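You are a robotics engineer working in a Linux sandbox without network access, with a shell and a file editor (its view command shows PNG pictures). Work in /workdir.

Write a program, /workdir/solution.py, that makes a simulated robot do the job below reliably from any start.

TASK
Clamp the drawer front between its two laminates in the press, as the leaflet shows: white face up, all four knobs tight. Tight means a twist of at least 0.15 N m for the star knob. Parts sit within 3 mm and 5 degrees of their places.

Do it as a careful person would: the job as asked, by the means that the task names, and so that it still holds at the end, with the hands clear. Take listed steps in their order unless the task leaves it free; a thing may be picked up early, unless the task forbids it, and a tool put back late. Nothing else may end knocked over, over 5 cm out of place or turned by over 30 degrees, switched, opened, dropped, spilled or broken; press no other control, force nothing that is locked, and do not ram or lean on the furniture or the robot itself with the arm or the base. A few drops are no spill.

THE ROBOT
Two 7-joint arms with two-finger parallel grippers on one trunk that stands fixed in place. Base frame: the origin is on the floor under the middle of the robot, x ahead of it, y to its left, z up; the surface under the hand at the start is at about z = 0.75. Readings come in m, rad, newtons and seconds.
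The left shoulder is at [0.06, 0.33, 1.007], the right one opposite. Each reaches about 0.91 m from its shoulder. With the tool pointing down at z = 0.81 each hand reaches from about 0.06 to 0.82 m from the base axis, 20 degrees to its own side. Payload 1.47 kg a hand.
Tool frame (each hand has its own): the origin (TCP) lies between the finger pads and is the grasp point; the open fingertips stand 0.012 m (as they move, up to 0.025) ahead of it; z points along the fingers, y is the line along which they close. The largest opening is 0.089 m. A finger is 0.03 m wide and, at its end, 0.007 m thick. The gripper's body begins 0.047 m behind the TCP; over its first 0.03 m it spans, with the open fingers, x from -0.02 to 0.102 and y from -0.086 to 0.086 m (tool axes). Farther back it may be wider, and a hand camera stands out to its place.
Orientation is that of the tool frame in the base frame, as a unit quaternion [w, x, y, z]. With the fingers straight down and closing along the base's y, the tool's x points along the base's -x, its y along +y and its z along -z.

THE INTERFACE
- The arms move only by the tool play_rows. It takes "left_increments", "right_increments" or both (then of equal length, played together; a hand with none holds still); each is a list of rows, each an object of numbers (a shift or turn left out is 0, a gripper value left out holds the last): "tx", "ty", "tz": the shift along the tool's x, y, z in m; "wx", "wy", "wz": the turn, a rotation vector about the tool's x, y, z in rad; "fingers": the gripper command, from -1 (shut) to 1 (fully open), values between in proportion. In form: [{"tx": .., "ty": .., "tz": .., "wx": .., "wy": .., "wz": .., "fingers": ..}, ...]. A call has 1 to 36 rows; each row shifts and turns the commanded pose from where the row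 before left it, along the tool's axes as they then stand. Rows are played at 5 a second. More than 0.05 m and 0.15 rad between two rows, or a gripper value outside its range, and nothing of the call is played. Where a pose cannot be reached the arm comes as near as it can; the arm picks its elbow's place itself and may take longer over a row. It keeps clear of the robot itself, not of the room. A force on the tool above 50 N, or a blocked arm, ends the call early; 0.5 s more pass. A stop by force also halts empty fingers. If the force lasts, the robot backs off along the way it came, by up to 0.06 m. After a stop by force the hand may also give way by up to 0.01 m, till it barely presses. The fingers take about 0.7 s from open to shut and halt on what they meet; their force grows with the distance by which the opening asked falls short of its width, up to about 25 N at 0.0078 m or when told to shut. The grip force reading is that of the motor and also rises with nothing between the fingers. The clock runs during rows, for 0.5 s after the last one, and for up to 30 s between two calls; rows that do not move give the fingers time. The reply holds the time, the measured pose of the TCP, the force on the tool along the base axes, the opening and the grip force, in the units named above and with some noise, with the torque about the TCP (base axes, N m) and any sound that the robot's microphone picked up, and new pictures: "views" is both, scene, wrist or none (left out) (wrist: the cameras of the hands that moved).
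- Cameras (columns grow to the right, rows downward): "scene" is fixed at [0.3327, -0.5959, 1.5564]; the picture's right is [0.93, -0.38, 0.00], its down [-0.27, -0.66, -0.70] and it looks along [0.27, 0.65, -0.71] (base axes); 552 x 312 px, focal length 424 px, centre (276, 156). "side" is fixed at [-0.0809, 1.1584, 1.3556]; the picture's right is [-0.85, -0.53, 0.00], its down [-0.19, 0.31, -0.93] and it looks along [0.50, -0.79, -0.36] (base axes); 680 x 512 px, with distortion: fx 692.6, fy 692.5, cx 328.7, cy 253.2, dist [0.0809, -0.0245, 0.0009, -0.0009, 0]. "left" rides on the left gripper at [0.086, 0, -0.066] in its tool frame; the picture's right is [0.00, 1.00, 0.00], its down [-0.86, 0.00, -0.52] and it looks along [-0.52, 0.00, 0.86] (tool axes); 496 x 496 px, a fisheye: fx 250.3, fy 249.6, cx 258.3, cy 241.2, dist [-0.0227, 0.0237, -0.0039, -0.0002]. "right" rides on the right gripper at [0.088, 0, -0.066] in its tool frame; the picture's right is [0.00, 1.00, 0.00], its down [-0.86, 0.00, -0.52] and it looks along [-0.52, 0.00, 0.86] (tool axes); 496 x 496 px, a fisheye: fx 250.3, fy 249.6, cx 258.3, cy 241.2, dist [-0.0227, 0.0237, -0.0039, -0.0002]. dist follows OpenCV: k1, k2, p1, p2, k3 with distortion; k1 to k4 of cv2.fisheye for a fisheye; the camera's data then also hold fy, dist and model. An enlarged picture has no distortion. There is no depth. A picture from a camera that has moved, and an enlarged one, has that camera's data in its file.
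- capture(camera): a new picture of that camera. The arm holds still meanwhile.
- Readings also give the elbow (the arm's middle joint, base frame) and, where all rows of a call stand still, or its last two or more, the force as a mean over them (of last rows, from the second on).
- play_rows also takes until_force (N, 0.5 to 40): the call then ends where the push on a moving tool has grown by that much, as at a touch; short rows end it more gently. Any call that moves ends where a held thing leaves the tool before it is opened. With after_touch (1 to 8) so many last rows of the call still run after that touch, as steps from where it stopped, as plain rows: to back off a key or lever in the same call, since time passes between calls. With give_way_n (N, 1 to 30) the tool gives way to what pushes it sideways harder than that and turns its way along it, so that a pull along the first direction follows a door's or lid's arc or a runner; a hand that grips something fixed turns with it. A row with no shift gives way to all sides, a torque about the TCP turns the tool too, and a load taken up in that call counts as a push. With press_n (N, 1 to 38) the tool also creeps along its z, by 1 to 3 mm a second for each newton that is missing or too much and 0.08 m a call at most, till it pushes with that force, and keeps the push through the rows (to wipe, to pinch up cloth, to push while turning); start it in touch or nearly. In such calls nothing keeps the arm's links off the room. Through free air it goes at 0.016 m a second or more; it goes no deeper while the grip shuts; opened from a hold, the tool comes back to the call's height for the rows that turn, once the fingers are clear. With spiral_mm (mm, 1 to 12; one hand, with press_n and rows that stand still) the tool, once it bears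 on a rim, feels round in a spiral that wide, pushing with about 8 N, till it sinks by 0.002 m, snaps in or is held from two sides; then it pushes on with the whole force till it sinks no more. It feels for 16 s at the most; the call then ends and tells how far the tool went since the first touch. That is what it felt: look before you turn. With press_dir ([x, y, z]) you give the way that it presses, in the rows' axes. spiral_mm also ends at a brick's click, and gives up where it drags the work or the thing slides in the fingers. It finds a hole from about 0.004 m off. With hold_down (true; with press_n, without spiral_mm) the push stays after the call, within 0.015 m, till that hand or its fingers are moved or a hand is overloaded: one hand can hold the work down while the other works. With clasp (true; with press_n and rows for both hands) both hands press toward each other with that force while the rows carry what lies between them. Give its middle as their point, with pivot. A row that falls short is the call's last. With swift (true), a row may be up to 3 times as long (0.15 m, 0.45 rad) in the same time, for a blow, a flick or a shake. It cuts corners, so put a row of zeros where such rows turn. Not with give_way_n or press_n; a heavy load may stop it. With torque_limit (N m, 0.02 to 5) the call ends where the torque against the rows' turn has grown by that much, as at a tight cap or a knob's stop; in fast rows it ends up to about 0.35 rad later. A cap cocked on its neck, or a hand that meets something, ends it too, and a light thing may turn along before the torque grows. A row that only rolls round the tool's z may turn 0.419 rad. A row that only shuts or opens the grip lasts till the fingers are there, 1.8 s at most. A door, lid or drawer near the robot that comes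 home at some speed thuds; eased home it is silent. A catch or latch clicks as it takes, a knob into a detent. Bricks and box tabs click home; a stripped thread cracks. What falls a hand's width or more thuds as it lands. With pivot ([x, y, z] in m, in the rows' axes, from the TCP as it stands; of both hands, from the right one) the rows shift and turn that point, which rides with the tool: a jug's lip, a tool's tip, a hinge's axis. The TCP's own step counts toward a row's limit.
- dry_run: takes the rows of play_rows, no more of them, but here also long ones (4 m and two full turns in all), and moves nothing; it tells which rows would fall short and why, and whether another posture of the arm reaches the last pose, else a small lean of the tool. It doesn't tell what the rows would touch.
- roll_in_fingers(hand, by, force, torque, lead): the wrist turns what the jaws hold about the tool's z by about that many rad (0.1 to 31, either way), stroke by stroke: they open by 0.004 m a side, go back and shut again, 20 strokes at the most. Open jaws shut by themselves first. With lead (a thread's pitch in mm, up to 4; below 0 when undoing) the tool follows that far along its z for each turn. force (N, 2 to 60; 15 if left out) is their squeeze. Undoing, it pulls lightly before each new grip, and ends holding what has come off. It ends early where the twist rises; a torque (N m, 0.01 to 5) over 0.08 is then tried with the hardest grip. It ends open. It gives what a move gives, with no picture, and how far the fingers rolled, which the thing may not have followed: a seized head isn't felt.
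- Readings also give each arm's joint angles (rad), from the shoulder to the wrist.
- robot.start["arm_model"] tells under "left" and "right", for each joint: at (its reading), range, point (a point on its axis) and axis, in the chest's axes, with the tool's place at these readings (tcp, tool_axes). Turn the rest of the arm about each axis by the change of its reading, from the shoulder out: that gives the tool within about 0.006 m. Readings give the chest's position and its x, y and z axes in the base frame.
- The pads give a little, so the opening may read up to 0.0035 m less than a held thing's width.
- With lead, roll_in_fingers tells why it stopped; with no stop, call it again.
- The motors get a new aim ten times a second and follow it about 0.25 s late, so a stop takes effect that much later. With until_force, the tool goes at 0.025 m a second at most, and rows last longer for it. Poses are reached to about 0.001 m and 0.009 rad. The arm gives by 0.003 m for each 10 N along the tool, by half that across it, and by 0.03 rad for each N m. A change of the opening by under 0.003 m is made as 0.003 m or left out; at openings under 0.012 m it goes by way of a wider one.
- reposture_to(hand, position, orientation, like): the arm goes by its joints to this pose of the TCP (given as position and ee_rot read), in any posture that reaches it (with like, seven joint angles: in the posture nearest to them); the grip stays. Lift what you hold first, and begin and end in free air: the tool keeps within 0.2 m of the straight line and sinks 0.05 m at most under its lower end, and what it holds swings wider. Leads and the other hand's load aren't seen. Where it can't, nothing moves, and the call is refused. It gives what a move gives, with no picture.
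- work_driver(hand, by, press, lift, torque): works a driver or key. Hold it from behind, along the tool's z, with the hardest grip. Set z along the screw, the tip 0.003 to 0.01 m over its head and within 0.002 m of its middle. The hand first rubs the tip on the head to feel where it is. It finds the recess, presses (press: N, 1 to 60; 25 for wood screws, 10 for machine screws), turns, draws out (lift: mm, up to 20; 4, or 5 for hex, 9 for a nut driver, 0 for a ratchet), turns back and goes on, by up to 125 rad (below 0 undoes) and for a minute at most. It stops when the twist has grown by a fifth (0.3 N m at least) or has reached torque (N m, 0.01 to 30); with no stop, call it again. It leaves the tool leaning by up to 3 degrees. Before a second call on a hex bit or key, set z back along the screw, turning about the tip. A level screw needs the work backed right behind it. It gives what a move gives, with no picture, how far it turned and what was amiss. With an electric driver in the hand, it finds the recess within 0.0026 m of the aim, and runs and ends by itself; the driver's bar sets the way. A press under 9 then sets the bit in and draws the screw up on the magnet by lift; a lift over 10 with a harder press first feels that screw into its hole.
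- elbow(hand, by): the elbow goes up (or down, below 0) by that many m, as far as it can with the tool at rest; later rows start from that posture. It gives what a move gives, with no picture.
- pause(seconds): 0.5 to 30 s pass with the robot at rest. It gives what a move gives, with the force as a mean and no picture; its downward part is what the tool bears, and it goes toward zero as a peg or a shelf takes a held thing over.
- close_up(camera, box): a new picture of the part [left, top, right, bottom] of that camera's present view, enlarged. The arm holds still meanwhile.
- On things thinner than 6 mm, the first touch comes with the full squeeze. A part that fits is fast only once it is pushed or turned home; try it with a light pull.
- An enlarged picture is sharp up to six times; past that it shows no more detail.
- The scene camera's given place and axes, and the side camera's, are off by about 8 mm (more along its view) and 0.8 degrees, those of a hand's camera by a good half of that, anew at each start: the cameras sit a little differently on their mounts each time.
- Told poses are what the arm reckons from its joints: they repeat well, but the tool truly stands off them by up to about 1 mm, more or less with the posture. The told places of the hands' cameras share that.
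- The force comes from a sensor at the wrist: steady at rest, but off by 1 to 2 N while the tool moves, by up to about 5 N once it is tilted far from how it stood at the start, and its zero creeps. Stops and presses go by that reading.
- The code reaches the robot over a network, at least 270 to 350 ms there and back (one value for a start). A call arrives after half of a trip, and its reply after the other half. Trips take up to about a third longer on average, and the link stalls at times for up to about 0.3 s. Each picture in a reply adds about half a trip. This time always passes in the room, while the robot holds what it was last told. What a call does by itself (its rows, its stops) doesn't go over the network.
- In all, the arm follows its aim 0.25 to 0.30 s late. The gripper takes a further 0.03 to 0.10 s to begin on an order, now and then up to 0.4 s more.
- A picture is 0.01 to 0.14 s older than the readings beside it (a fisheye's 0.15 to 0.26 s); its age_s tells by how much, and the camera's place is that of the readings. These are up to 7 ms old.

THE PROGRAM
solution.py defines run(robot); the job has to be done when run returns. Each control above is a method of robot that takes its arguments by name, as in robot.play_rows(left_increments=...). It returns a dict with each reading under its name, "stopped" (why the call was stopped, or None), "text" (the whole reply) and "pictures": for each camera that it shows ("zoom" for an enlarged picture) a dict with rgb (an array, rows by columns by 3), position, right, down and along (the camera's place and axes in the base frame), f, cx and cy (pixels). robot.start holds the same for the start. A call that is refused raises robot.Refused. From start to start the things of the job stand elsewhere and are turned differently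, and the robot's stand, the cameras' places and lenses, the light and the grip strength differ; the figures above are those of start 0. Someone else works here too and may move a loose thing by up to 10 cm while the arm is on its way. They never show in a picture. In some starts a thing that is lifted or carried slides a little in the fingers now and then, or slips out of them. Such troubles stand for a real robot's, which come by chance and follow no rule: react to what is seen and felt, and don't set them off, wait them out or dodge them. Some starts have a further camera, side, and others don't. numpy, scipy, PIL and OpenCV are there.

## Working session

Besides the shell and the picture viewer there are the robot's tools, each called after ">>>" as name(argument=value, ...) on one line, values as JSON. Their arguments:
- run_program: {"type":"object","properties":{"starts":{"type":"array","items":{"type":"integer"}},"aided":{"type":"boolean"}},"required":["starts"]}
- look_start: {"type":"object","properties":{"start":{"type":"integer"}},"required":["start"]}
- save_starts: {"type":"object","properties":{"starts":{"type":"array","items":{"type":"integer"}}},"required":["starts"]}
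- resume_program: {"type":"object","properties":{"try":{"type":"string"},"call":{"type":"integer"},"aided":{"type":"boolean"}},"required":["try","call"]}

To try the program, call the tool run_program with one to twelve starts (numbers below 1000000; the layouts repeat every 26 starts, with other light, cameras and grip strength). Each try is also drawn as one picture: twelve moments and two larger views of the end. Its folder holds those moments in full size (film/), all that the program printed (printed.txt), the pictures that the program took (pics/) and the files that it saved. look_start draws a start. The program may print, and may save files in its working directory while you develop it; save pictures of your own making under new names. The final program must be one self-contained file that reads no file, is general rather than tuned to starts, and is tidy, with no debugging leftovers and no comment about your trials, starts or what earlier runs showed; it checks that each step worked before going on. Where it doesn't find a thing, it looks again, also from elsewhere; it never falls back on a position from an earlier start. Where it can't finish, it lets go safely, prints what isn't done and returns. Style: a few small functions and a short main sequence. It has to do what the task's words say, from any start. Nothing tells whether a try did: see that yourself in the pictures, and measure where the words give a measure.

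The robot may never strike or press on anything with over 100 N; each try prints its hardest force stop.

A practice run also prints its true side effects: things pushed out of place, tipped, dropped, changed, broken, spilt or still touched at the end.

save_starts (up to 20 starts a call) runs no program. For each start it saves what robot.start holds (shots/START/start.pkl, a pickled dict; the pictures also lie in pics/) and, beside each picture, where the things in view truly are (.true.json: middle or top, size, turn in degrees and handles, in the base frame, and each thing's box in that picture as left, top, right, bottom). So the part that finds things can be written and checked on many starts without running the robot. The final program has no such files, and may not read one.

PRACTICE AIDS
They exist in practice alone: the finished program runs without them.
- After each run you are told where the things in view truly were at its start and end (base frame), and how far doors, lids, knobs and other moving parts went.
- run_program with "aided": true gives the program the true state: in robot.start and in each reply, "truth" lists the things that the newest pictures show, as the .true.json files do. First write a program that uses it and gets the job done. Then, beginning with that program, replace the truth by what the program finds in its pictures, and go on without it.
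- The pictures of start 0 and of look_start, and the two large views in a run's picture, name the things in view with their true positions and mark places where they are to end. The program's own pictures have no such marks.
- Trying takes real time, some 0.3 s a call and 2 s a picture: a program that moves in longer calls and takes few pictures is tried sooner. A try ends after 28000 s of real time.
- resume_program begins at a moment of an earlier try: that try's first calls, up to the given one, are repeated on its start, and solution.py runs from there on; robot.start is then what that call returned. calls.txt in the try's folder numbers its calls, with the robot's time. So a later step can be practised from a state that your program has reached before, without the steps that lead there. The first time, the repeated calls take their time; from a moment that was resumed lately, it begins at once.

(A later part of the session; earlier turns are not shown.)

```bash
cd /workdir && cat mk.sh && wc -l dev/*.py && cat dev/a_vision.py
```

```text
cat dev/a_vision.py dev/b_arm.py dev/c_job.py dev/d_dbg.py dev/${1:-e2}.py > solution.py; python3 -c "import solution"; rm -f log.txt
  391 dev/a_vision.py
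  189 dev/b_arm.py
   62 dev/ba.py
   57 dev/base.py
  254 dev/c_job.py
   42 dev/d_dbg.py
   46 dev/e1.py
   12 dev/e2.py
   24 dev/g2.py
   23 dev/geo.py
   19 dev/lay.py
   14 dev/mont.py
   12 dev/t1.py
   16 dev/t2.py
    6 dev/t3.py
   42 dev/t4.py
   11 dev/t5.py
   20 dev/t6.py
   17 dev/t7.py
    5 dev/t8.py
   13 dev/tr.py
    7 dev/truth.py
   34 dev/vt.py
 1316 total
"""Loads the laminate press as its leaflet shows and tightens the four star knobs.

Everything is located with the hand cameras, by fitting the edges of simple solid models.
Poses are 4 x 4 matrices in the base frame; a part's origin is the middle of its underside.
"""
from dataclasses import dataclass, field
from itertools import product

import cv2
import numpy as np
from numpy.linalg import inv, norm
from scipy.optimize import least_squares
from scipy.spatial.transform import Rotation

TABLE, BOARD = 0.750, 0.768


# ---------------------------------------------------------------- geometry

def frame(x=0.0, y=0.0, z=0.0, yaw=0.0, pitch=0.0, roll=0.0):
    return pose_of([x, y, z], Rotation.from_euler("ZYX", [yaw, pitch, roll]))


def pose_of(position, rotation):
    pose = np.eye(4)
    pose[:3, :3], pose[:3, 3] = rotation.as_matrix(), position
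    return pose


def twist(vector):
    return pose_of(vector[:3], Rotation.from_rotvec(vector[3:]))


def untwist(pose):
    return np.r_[pose[:3, 3], Rotation.from_matrix(pose[:3, :3]).as_rotvec()]


def moved(pose, points):
    return np.asarray(points) @ pose[:3, :3].T + pose[:3, 3]


def raised(pose, by):
    return frame(z=by) @ pose


def heading(vector):
    return np.arctan2(vector[1], vector[0])


def apart(a, b):
    return norm(a[:2, 3] - b[:2, 3])


def behind(eye, points, low, high):
    """Which points a box hides from the eye."""
    rays = points - eye + 1e-12
    a, b = (low - eye) / rays, (high - eye) / rays
    enter, leave = np.minimum(a, b).max(1), np.maximum(a, b).min(1)
    return (enter < leave) & (enter < 1) & (leave > 0)


class Prism:
    """An upright solid, or a hole, with a counter-clockwise outline."""

    def __init__(self, ring, tangents, low, high, hole=False):
        self.ring, self.low, self.high, self.hole = ring, low, high, hole
        self.tangents = np.c_[tangents / norm(tangents, axis=1)[:, None], np.zeros(len(ring))]
        self.box = np.r_[ring.min(0), low] + 5e-4, np.r_[ring.max(0), high] - 5e-4

    def rim(self, z):
        return np.c_[self.ring, np.full(len(self.ring), z)]

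    def edges(self, eye):
        """Rows of point and direction along the edges that show from the eye."""
        facing = np.cross(eye - self.rim(0), self.tangents)[:, 2] > 0
        facing &= not self.hole
        rows = [np.c_[self.rim(self.high), self.tangents][facing | (eye[2] > self.high)],
                np.c_[self.rim(self.low), self.tangents][(facing | (eye[2] < self.low)) & (self.low < self.high)]]
        heights = np.arange(self.low + 0.002, self.high - 0.001, 0.003)
        for i in np.flatnonzero(facing != np.roll(facing, 1)):
            corner = (self.ring[i] + self.ring[i - 1]) / 2
            rows.append(np.reshape([[*corner, z, 0, 0, 1] for z in heights], (-1, 6)))
        return np.vstack(rows)


def block(length, width, low, high, at=(0, 0)):
    corners = np.array([[1, 1], [-1, 1], [-1, -1], [1, -1], [1, 1]]) * [length / 2, width / 2] + at
    sides = [np.linspace(a, b, int(np.clip(norm(b - a) / 0.003, 8, 30))) for a, b in zip(corners, corners[1:])]
    return Prism(np.vstack(sides), np.vstack([np.gradient(side, axis=0) for side in sides]), low, high)


def disc(radius, low, high, at=(0, 0), lobes=0.0, hole=False):
    angle = np.linspace(0, 2 * np.pi, 60 if radius > 0.005 else 20, endpoint=False)
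    ring = (radius - lobes * np.cos(6 * angle))[:, None] * np.c_[np.sin(-angle), np.cos(angle)] + at
    return Prism(ring, np.roll(ring, -1, 0) - np.roll(ring, 1, 0), low, high, hole)


@dataclass(eq=False)
class Part:
    name: str
    solids: list
    width: float = 0.0      # between the jaws, which close along the part's y
    tips: float = 0.0015    # height of the fingertips over the part's underside
    ways: int = 2           # turns about the vertical that look alike
    spins: tuple = (0, 180)  # turns about the vertical, in degrees, at which it can be taken
    lying: np.ndarray = field(default_factory=frame)    # frame of the solids

    def __post_init__(self):
        self.points = moved(self.lying, np.vstack([s.rim(z) for s in self.solids
                                                   for z in np.linspace(s.low, s.high, 3)]))
        self.height = self.points[:, 2].max()
        self.radius = norm(self.points[:, :2], axis=1).max()
        self.grain = float(np.clip(self.radius / 25, 0.0006, 0.0016))

    def hides(self, eye, points, but=None):
        eye, points = moved(inv(self.lying), eye), moved(inv(self.lying), points)
        hidden = [behind(eye, points, *s.box) for s in self.solids if s is not but and not s.hole]
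        return np.any(hidden + [np.zeros(len(points), bool)], axis=0)

    def edges(self, eye):
        """Points and directions of the edges that show from the eye, all in the part's frame."""
        points, directions = [], []
        for solid in self.solids:
            rows = solid.edges(moved(inv(self.lying), eye))
            rows = rows[~self.hides(eye, moved(self.lying, rows[:, :3]), but=solid)]
            points.append(moved(self.lying, rows[:, :3]))
            directions.append(rows[:, 3:] @ self.lying[:3, :3].T)
        return np.vstack(points), np.vstack(directions)


@dataclass(eq=False)
class Thing:
    part: Part
    pose: np.ndarray
    score: float = 1.0

    def points(self):
        return moved(self.pose, self.part.points)

    def covers(self, other):
        """Whether the other's middle lies within this thing's outline."""
        return (abs((inv(self.pose) @ other.pose)[:2, 3]) < self.part.points[:, :2].max(0) + 0.004).all()


# ---------------------------------------------------------------- the kit

STUDS = [(0.048, 0.045), (-0.048, 0.045), (0.048, -0.045), (-0.048, -0.045)]
STUD_TOP, GUIDE_TOP = 0.110, 0.059
PRESS = Part("press", [block(0.132, 0.200, 0.022, 0.022), block(0.056, 0.172, 0.032, 0.032),
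                       *[block(0.070, 0.0052, 0.059, 0.059, (0, y)) for y in (-0.0916, 0.0916)],
                       *[disc(0.004, 0.030, STUD_TOP - 0.001, at) for at in STUDS]])
ANY_WAY = tuple(range(0, 360, 15))
LOADED_PRESS = Part("press without its bed", PRESS.solids[:1] + PRESS.solids[2:])
BROWN = Part("brown laminate", [block(0.170, 0.056, 0, 0.0015)], 0.056, -0.003)
FRONT = Part("drawer front", [block(0.170, 0.056, 0, 0.015)], 0.056, 0.003)
WHITE = Part("white laminate", [block(0.170, 0.056, 0, 0.0015)], 0.056, -0.003)
BLOCK = Part("red block", [block(0.170, 0.056, 0, 0.018)], 0.056, 0.004)
BAR = Part("bar", [block(0.126, 0.022, 0, 0.018),
                   *[disc(0.0047, 0, 0.018, (x, 0), hole=True) for x in (-0.048, 0.048)]], 0.022, 0.004)
SPACER = Part("spacer", [disc(0.011, 0, 0.010), disc(0.0047, 0, 0.010, hole=True)], 0.022, 0.0015, 60, ANY_WAY)
ON_EDGE = Part("spacer on edge", SPACER.solids, 0.022, spins=(0, 8, -8, 180, 188, 172),
               lying=frame(-0.005, 0, 0.011, pitch=np.pi / 2))
KNOB = Part("knob", [disc(0.0168, 0.010, 0.022, lobes=0.0022), disc(0.010, 0, 0.010),
                     disc(0.0046, 0, 0.022, hole=True)], 0.038, 0.008, 6, ANY_WAY)

COLOURS = {BROWN: (111, 89, 74), FRONT: (199, 191, 163), WHITE: (220, 231, 238), BLOCK: (170, 99, 88)}

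# Where each part goes, in the press's frame, in the leaflet's order.
STEPS = [(BROWN, frame(z=0.032, yaw=np.pi / 2)), (FRONT, frame(z=0.0335, yaw=np.pi / 2)),
         (WHITE, frame(z=0.0485, yaw=np.pi / 2)), (BLOCK, frame(z=0.050, yaw=np.pi / 2)),
         *[(BAR, frame(y=y, z=0.068)) for y in (0.045, -0.045)],
         *[(SPACER, frame(*at, 0.086)) for at in STUDS], *[(KNOB, frame(*at, 0.102)) for at in STUDS]]

# The heights that each part may lie on.
RISERS = BOARD + 0.010
LEVELS = {BROWN: [RISERS], FRONT: [RISERS], WHITE: [RISERS], BLOCK: [RISERS], BAR: [BOARD, TABLE],
          SPACER: [BOARD, TABLE], ON_EDGE: [BOARD, TABLE], KNOB: [BOARD, TABLE]}

# Points on the leaflet behind the press and on the rim of the board under both, in the press's frame.
LEAFLET = [[0.177 + 0.5 * up, y, 0.866 * up] for up in np.linspace(0, 0.3, 21) for y in np.linspace(-0.21, 0.21, 29)]
BOARD_RIM = [[x, y, 0] for x, y in [*product([-0.12], np.linspace(-0.37, 0.37, 150)),
                                    *product(np.linspace(-0.12, 0.37, 100), [-0.37, 0.37])]]


def fingertip(opening):
    """How far the fingertips stand ahead of the TCP."""
    return np.interp(opening, [0, 0.022, 0.036, 0.055, 0.07, 0.089], [0.0245, 0.025, 0.0243, 0.022, 0.0186, 0.012])


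def hand_boxes(opening):
    """Corners of boxes round the hand, in the tool frame; the last two hold the camera."""
    tip, jaw, knuckle = fingertip(opening), opening / 2, 0.055 + 0.35 * opening
    finger = np.array([[[-0.015, jaw, tip - 0.012], [0.015, jaw + 0.008, tip]],
                       [[-0.015, jaw, tip - 0.045], [0.015, jaw + 0.014, tip - 0.012]],
                       [[-0.015, jaw, -0.047], [0.015, jaw + 0.035, tip - 0.045]]])
    rest = [[[-0.022, -knuckle, -0.080], [0.022, knuckle, -0.047]], [[-0.055, -0.07, -0.25], [0.04, 0.07, -0.08]],
            [[0.040, -0.010, -0.140], [0.075, 0.010, -0.090]], [[0.072, -0.02, -0.11], [0.118, 0.02, -0.052]]]
    return np.vstack([finger, np.sort(finger * [1, -1, 1], axis=1), rest])


# ---------------------------------------------------------------- vision

class View:
    """An enlarged picture from a hand camera, with the hand's state at that moment."""

    def __init__(self, picture, mount, tool, opening):
        axes = np.transpose([picture[key] for key in ("right", "down", "along")])
        self.told = pose_of(picture["position"], Rotation.from_matrix(axes))
        self.camera = self.told @ mount
        self.eye, self.tool, self.opening = self.camera[:3, 3], tool, opening
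        self.focal, self.centre = picture["f"], np.array([picture["cx"], picture["cy"]])
        self.image, self.blurred = np.sqrt(np.asarray(picture["rgb"], np.float32)), {}

    def pixels(self, points, camera=None):
        local = moved(inv(self.camera if camera is None else camera), points)
        return local[..., :2] / np.maximum(local[..., 2:], 1e-3) * self.focal + self.centre

    def pixel_size(self, point):
        return abs(moved(inv(self.camera), point)[2]) / self.focal

    def colours(self, points, blur=0.8):
        """Colours at a two-dimensional array of points."""
        u, blur = self.pixels(points).astype(np.float32), round(blur, 1)
        if blur not in self.blurred:
            self.blurred[blur] = cv2.GaussianBlur(self.image, (0, 0), blur)
        return cv2.remap(self.blurred[blur], u[..., 0], u[..., 1], cv2.INTER_LINEAR, borderMode=cv2.BORDER_REPLICATE)

    def shows(self, points, others=()):
        """Which points are in the picture and hidden neither by the hand nor by the other things."""
        u = self.pixels(points)
        seen = ((u > 3) & (u < np.array(self.image.shape[1::-1]) - 4)).all(1)
        eye, local = moved(inv(self.tool), self.eye), moved(inv(self.tool), points)
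        for low, high in hand_boxes(self.opening)[:-3]:
            seen &= ~behind(eye, local, low - 0.001, high + 0.001)
        for other in others:
            seen &= ~other.part.hides(moved(inv(other.pose), self.eye), moved(inv(other.pose), points))
        return seen


def edge_responses(view, centre, z, grain, half):
    """A level map round the centre of how well the picture shows an edge, for 12 edge directions."""
    x, y = np.mgrid[-half:half + 1, -half:half + 1] * grain
    points = np.dstack([x + centre[0], y + centre[1], np.full(x.shape, z)])
    ortho = view.colours(points, max(0.7, 0.6 * grain / view.pixel_size(points[half, half])))
    gradient = np.gradient(ortho, axis=0) + 1j * np.gradient(ortho, axis=1)
    doubled = (gradient ** 2).sum(2)
    coarse = points[::4, ::4]
    shown = view.shows(coarse.reshape(-1, 3)).reshape(coarse.shape[:2])
    doubled *= cv2.resize(shown.astype(np.float32), x.shape) / (abs(doubled) + 0.06)
    return [cv2.GaussianBlur(-(doubled * np.exp(-2j * angle)).real.astype(np.float32), (0, 0), 0.8)
            for angle in np.arange(12) * np.pi / 12]


def scan(view, part, centre, span, count):
    """The likeliest poses of a part that stands at the centre's height, up to span from it."""
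    half, margin, maps = int(span / part.grain), int(part.radius / part.grain) + 2, {}
    yaws = np.arange(0, 2 * np.pi / part.ways, 3 * part.grain / part.radius)
    scores = np.zeros((len(yaws), 2 * half + 1, 2 * half + 1), np.float32)
    ray = (centre - view.eye) / (centre - view.eye)[2]
    for score, yaw in zip(scores, yaws):
        turn = frame(yaw=yaw)
        if part is ON_EDGE and abs(ray @ turn[:3, 0]) < 0.25:
            continue
        points, directions = (moved(turn, x) for x in part.edges(moved(inv(turn), view.eye - centre)))
        directions = directions - directions[:, 2:] * ray
        clear = norm(directions, axis=1) > 0.2
        cells = np.round(points[clear] / [part.grain, part.grain, 0.002]).astype(int) + [margin, margin, 0]
        for (i, j, level), k in zip(cells, np.round(heading(directions[clear].T) * 12 / np.pi).astype(int) % 12):
            if level not in maps:
                maps[level] = edge_responses(view, centre, centre[2] + 0.002 * level, part.grain, half + margin)
            score += maps[level][k][i:i + 2 * half + 1, j:j + 2 * half + 1]
        score /= len(cells)
    best, poses = scores.max(0), []
    while len(poses) < count and best.max() > 0.15:
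        i, j = np.unravel_index(best.argmax(), best.shape)
        poses.append(frame(*(centre + np.array([i - half, j - half, 0]) * part.grain), yaws[scores[:, i, j].argmax()]))
        cv2.circle(best, (int(j), int(i)), 10, 0, -1)
    return poses


def edges_in(view, part, pose, others):
    """A part's edge points that the view shows, with the picture's directions along and across the edges."""
    points, along = part.edges(moved(inv(pose), view.eye))
    points, along = moved(pose, points), along @ pose[:3, :3].T
    seen = view.shows(points, others)
    seen &= seen.sum() > max(12, 0.15 * len(seen))
    rays = points[seen] - view.eye
    across = np.cross(along[seen], rays)
    along = np.cross(rays, across)
    return points[seen], *(x / (norm(x, axis=1)[:, None] + 1e-12) for x in (along, across))


def edge_offsets(view, points, directions, normals, reach):
    """How far along each normal the picture's nearest clear edge lies, and whether there is one."""
    size = view.pixel_size(points.mean(0))
    width = max(size, 1.5e-4)
    reach = max(reach, 2 * width)
    steps = np.arange(-reach - width, reach + 1.25 * width, width / 2)
    line = points[:, None] + steps[None, :, None] * normals[:, None]
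    profile = np.mean([view.colours(line + k * width * directions[:, None], 0.8 * width / size)
                       for k in (-3, -1.5, 0, 1.5, 3)], axis=0)
    slope, steps = norm(profile[:, 2:] - profile[:, :-2], axis=2), steps[1:-1]
    before, peak, after = slope[:, :-2], slope[:, 1:-1], slope[:, 2:]
    merit = np.sqrt(peak) * (peak >= before) * (peak >= after) * np.exp(-(steps[1:-1] / reach) ** 2)
    at = np.arange(len(points)), merit.argmax(1)
    fraction = (before - after)[at] / np.minimum(2 * (before - 2 * peak + after)[at], -1e-6)
    return steps[1:-1][at[1]] + fraction.clip(-1, 1) * width / 2, (merit[at] > 0) & (peak[at] > 0.22)


def agreement(view, thing, others=()):
    """How well the picture shows a thing's edges: on the whole, and along their weakest stretch. 1 is best."""
    points, along, across = edges_in(view, thing.part, thing.pose, others)
    if not len(points):
        return 0.0, 0.0
    size = view.pixel_size(points.mean(0))
    width = max(size, 2e-4)
    grid = [points + width * (i * across + j * along) for i in range(-2, 3) for j in range(-2, 3)]
    patch = view.colours(np.array(grid), 0.8 * width / size).reshape(5, 5, -1, 3)
    a = np.average(((patch[2:, 1:-1] - patch[:-2, 1:-1]) ** 2).sum(3).mean(1), 0, [1, 2, 1])
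    b = np.average(((patch[1:-1, 2:] - patch[1:-1, :-2]) ** 2).sum(3).mean(1), 0, [1, 2, 1])
    each, stretch = (a - b) / (a + b + 0.1), max(3, len(points) // 6)
    return each.mean(), np.convolve(each, np.ones(stretch) / stretch, "valid").min()


def fit(view, part, start, slack, reach=0.003, others=()):
    """Draws a part's edges onto the picture's. Slack is the doubt in each of the six ways the start may be off."""
    shift, pose, stiffness = np.zeros(6), start, np.diag(np.array(slack) ** -2.0)
    for span in np.geomspace(reach, 0.0008, 6):
        points, along, across = edges_in(view, part, pose, others)
        if not len(points):
            break
        offsets, found = edge_offsets(view, points, along, across, span)
        across = across @ pose[:3, :3]
        jacobian, step = np.c_[across, np.cross(moved(inv(pose), points), across)], np.zeros(6)
        for _ in range(6):
            misses = offsets - jacobian @ step
            weighted = jacobian.T * found / (1 + (1.5 * misses / span) ** 2) ** 2 / (len(points) * 1e-4 ** 2)
            step = np.linalg.solve(weighted @ jacobian + stiffness, weighted @ offsets - stiffness @ shift)
        shift += step
        pose = start @ twist(shift)
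    return Thing(part, pose, agreement(view, Thing(part, pose), others)[0])


def colour_fits(view, thing):
    """Whether the top of a slab looks more like its own kind than like the other slabs."""
    if thing.part not in COLOURS:
        return True
    top = moved(thing.pose, thing.part.points * [0.7, 0.7, 0] + [0, 0, thing.part.height])
    seen = np.median(view.colours(top[None], 2.0)[0], axis=0) ** 2 + 1

    def unlike(part):
        red, green, blue = np.log(seen / COLOURS[part])
        return norm([red - green, blue - green, 0.15 * green])

    return min(COLOURS, key=unlike) is thing.part


def detect(view, part, centre, span, count=3):
    """Things of one part that lie at the centre's height, the clearest first."""
    found = []
    for start in scan(view, part, centre, span, count):
        thing = fit(view, part, start, [0.005, 0.005, 0.0004, 0.002, 0.002, 0.2], 2.5 * part.grain)
        thing.pose, thing.score = frame(*thing.pose[:2, 3], centre[2], heading(thing.pose[:, 0])), np.mean(agreement(view, thing))
        if thing.score > (0.5 if part.radius > 0.03 else 0.4) and view.shows(thing.points()).mean() > 0.9 and colour_fits(view, thing):
            found.append(thing)
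    return sorted(found, key=lambda thing: -thing.score)


def spot_press(view, centre, span):
    """The press as a camera sees it whose seat on the hand is not yet known, or None."""
    fits = [fit(view, PRESS, start, [0.01, 0.01, 0.01, 0.01, 0.01, 0.05], 0.005)
            for z in (-0.006, 0.0, 0.006) for start in scan(view, PRESS, np.r_[centre[:2], BOARD + z], span, 1)]
    best = max(fits, key=lambda thing: thing.score, default=None)
    if best is None or best.score < 0.55:
        return None
    return best.pose if best.pose[0, 0] > 0 else best.pose @ frame(yaw=np.pi)


def calibrate(sightings):
    """The camera's true seat and the press's pose, from (view, press as seen) at several turns of the hand."""
    points = PRESS.points[::7]

    def misses(x):
        press = moved(frame(x[6], x[7], BOARD, x[8]), points)
        rows = [(view.pixels(press, view.told @ twist(x[:6])) - view.pixels(moved(seen, points))).ravel()
                for view, seen in sightings]
        return np.concatenate(rows + [x[:6] / [0.003, 0.003, 0.003, 0.005, 0.005, 0.005]])

    first = sightings[0][1]
    x = least_squares(misses, np.r_[np.zeros(6), first[:2, 3], heading(first[:, 0])], x_scale=1e-3, loss="soft_l1").x
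    return twist(x[:6]), frame(x[6], x[7], BOARD, x[8]), np.mean(abs(misses(x)))
```

```bash
cd /workdir && cat dev/b_arm.py
```

```text
# ---------------------------------------------------------------- arms

CRUISE = 0.945      # height of the TCP at which a held part clears the loaded press
STILL = {"tx": 0.0}


class Setback(Exception):
    """A step went wrong and may be tried again."""


class Unfinished(Exception):
    """The job can't go on."""


def level_unit(angle):
    return np.array([np.cos(angle), np.sin(angle)])


def fingers(opening):
    return {"fingers": float(np.clip(opening / 0.0445 - 1, -1, 1))}


def tool_at(x, y, z, yaw, lean=0.0):
    """Fingers down, the camera on the side that yaw points to, the fingers leaning that way."""
    return frame(x, y, z, yaw, -lean, np.pi)


class Arm:
    def __init__(self, robot, side):
        self.robot, self.side, self.sign = robot, side, 1 if side == "left" else -1
        self.shoulder = robot.start["chest position"] + np.array([0.06, 0.33 * self.sign, 0])
        self.lens = robot.start["pictures"][side]
        self.note(robot.start)
        self.seat = inv(self.tool) @ View(self.lens, np.eye(4), self.tool, self.opening).told
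        self.mount, self.parked = np.eye(4), False

    def note(self, reply):
        """Keeps a reply's readings, and tells whether its call ran to the end."""
        w, x, y, z = reply[self.side + "_ee_rot"]
        self.tool = pose_of(reply[self.side + "_position"], Rotation.from_quat([x, y, z, w]))
        self.opening, self.reply = reply[self.side + "_width"], reply
        return not reply["stopped"]

    def swing(self, tool):
        """The wrist's turn: 0 with the camera away from the shoulder, its ends near half a turn."""
        return (heading(tool[:, 0]) - heading(tool[:3, 3] - self.shoulder) + np.pi) % (2 * np.pi) - np.pi

    def spare(self, tool):
        """How much farther the arm could stretch at this pose."""
        along = tool[:3, 2]
        flange = tool[:3, 3] - 0.2465 * along - self.shoulder
        out = flange - (flange @ along) * along
        return 0.640 - norm(flange - 0.076 * out / norm(out))

    def play(self, rows, **options):
        self.parked = False
        return all(self.note(self.robot.play_rows(**{self.side + "_increments": rows[i:i + 36]}, **options))
                   for i in range(0, len(rows), 36))

    def rows_through(self, goals, step):
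        """Rows along straight lines through the goals, with the wrist turning the way that it can."""
        def numbers(tool):
            _, pitch, roll = Rotation.from_matrix(tool[:3, :3] * [1, -1, -1]).as_euler("ZYX")
            return np.r_[tool[:3, 3], heading(tool[:3, 3] - self.shoulder) + self.swing(tool), pitch, roll + np.pi]

        stops, poses = [numbers(tool) for tool in (self.tool, *goals)], [self.tool]
        for a, b in zip(stops, stops[1:]):
            count = int(max(norm((b - a)[:3]) / step, abs(b - a)[3:].sum() / 0.14)) + 1
            poses += [frame(*x) for x in np.linspace(a, b, count + 1)[1:]]
        return [dict(zip(("tx", "ty", "tz", "wx", "wy", "wz"), untwist(inv(a) @ b).tolist()))
                for a, b in zip(poses, poses[1:])]

    def move(self, *goals):
        if not self.play(self.rows_through(goals, 0.035) + [STILL] * 2):
            raise Setback(f"the {self.side} arm was stopped: {self.reply['stopped']}")
        if norm((goals[-1] - self.tool)[:3, 3]) > 0.012:
            raise Setback(f"the {self.side} arm fell short")

    def travel(self, goal, opening=None):
        """Up to cruising height, across, and down to the goal."""
        ends = [raised(tool, max(0.0, CRUISE - tool[2, 3])) for tool in (self.tool, goal)]
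        self.move(*ends, goal)
        if opening is not None and abs(opening - self.opening) > 0.002:
            self.jaws(opening)

    def settle(self, goal):
        """Goes to a nearby goal as exactly as the joints allow."""
        for _ in range(3):
            self.move(goal)
            if apart(self.tool, goal) < 4e-4:
                return

    def lower(self, goal, force=5):
        """Goes gently toward the goal until it touches something. Returns how far above the goal it is."""
        self.play(self.rows_through([goal], 0.003), until_force=force)
        return self.tool[2, 3] - goal[2, 3]

    def feel_in(self):
        """Feels round for the way on, where a hole has come down beside its stud."""
        self.play([STILL] * 5, press_n=8, spiral_mm=4, press_dir=(-self.tool[2, :3]).tolist())

    def jaws(self, opening):
        self.play([fingers(opening)])

    def park(self):
        if not self.parked:
            self.travel(tool_at(0.38, 0.50 * self.sign, 1.04, 0.3 * self.sign))
            self.parked = True

    def unfold(self):
        """Takes the parking pose with the elbow up, the posture that reaches best."""
        tool = tool_at(0.38, 0.50 * self.sign, 1.04, 0.3 * self.sign)
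        x, y, z, w = Rotation.from_matrix(tool[:3, :3]).as_quat().tolist()
        self.note(self.robot.reposture_to(hand=self.side, position=tool[:3, 3].tolist(), orientation=[w, x, y, z],
                                          like=[0.0, -0.3, 0.0, 2.2, 0.0, 1.2, 0.0]))
        self.parked = True

    def overlook(self, point, height, swing=0.0, aside=0.0):
        """Brings the camera to that height over the point, or aside of it, as nearly as the arm reaches."""
        out = heading(point - self.shoulder)
        lean = 0.0 if aside else 0.25 * max(np.cos(swing), 0.2)
        for back in np.arange(0, 0.4, 0.02):
            eye = point[:2] + aside * level_unit(out + swing) - back * level_unit(out)
            tool = tool_at(*eye, BOARD + height, out + swing, lean) @ frame(*-self.seat[:3, 3])
            tool = tool @ frame(yaw=self.swing(tool) - np.clip(self.swing(tool), -2.8, 2.8))
            if self.spare(tool) > 0.01:
                break
        self.travel(tool, 0.089)

    def look(self, points, margin):
        """A view that just takes in the points, with a margin in metres round them."""
        local = moved(inv(self.tool @ self.seat @ self.mount), points)
        rays, pad = local[:, :2] / np.maximum(local[:, 2:], 0.02), margin / np.median(norm(local, axis=1))
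        (left, top), (right, bottom) = (rays.min(0) - pad).clip(-1.6, 0.9), (rays.max(0) + pad).clip(-0.9, 1.6)
        x, y = (left + right) / 2, (top + bottom) / 2
        sides = np.array([[left, y], [x, top], [right, y], [x, bottom]])
        off = norm(sides, axis=1)[:, None] + 1e-9
        pixels = sides * np.arctan(off) / off * self.lens["f"] + [self.lens["cx"], self.lens["cy"]]
        box = pixels[range(4), [0, 1, 0, 1]].clip(0, self.lens["rgb"].shape[0])
        picture = self.robot.close_up(camera=self.side, box=box.round().tolist())["pictures"]["zoom"]
        return View(picture, self.mount, self.tool, self.opening)

    def look_round(self, point, span):
        return self.look(point + span * np.array([[1, 0, 0], [-1, 0, 0], [0, 1, 0], [0, -1, 0]]), 0.0)


# ---------------------------------------------------------------- grasps

# The fingers' lean, and where along the fingertips' edge the part's middle lies.
STYLES = [(0.0, 0.0), (0.0, -0.007), (0.0, 0.007), (0.2, -0.008), (0.38, -0.009), (0.55, -0.009)]
EDGE_STYLES = [(0.0, -0.011), (0.0, 0.011)]
GAP = 0.013     # the jaws open this much wider than the part


def grasp_of(part, style):
    """The tool's pose in the frame of the part that it holds."""
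    lean, offset = style
    height = part.tips + (0.015 + offset) * np.sin(lean)
    return tool_at(0, 0, height, 0, lean) @ frame(-offset, 0, -fingertip(part.width))


def room(tool, opening, obstacles):
    """The least distance between the hand and the obstacle points that stand higher than its fingertips."""
    lowest = moved(tool, [[x, 0, fingertip(opening)] for x in (-0.015, 0.015)])[:, 2].min()
    local = moved(inv(tool), obstacles[obstacles[:, 2] > lowest - 5e-4])[:, None]
    boxes = hand_boxes(opening)
    return norm(np.maximum(0, np.maximum(boxes[:, 0] - local, local - boxes[:, 1])), axis=2).min(initial=0.1)


def merit(arm, tool, opening, obstacles):
    """How well a pose suits the arm and its surroundings; below 0 it won't do."""
    spare = min(arm.spare(tool), arm.spare(raised(tool, CRUISE - tool[2, 3])))
    swing, lean = abs(arm.swing(tool)), abs(np.arcsin(tool[2, 0]))
    if spare < 0 or swing > (2.92 if lean < 0.1 else 1.9):
        return -1.0
    clear = room(tool, opening, obstacles)
    if clear < 0.0012:
        return -1.0
    return 1 + 100 * min(clear, 0.012) + 15 * min(spare, 0.03) - 0.9 * lean - 0.03 * swing ** 2


def best_spin(arm, thing, grasp, obstacles):
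    """The best of the turns about the vertical for a grasp of a thing, as (merit, turn)."""
    near = obstacles[norm(obstacles - thing.pose[:3, 3], axis=1) < 0.24]
    turns = [frame(yaw=np.radians(spin)) for spin in thing.part.spins]
    merits = [merit(arm, thing.pose @ turn @ grasp, thing.part.width + GAP, near) for turn in turns]
    return max(merits), turns[int(np.argmax(merits))]
```

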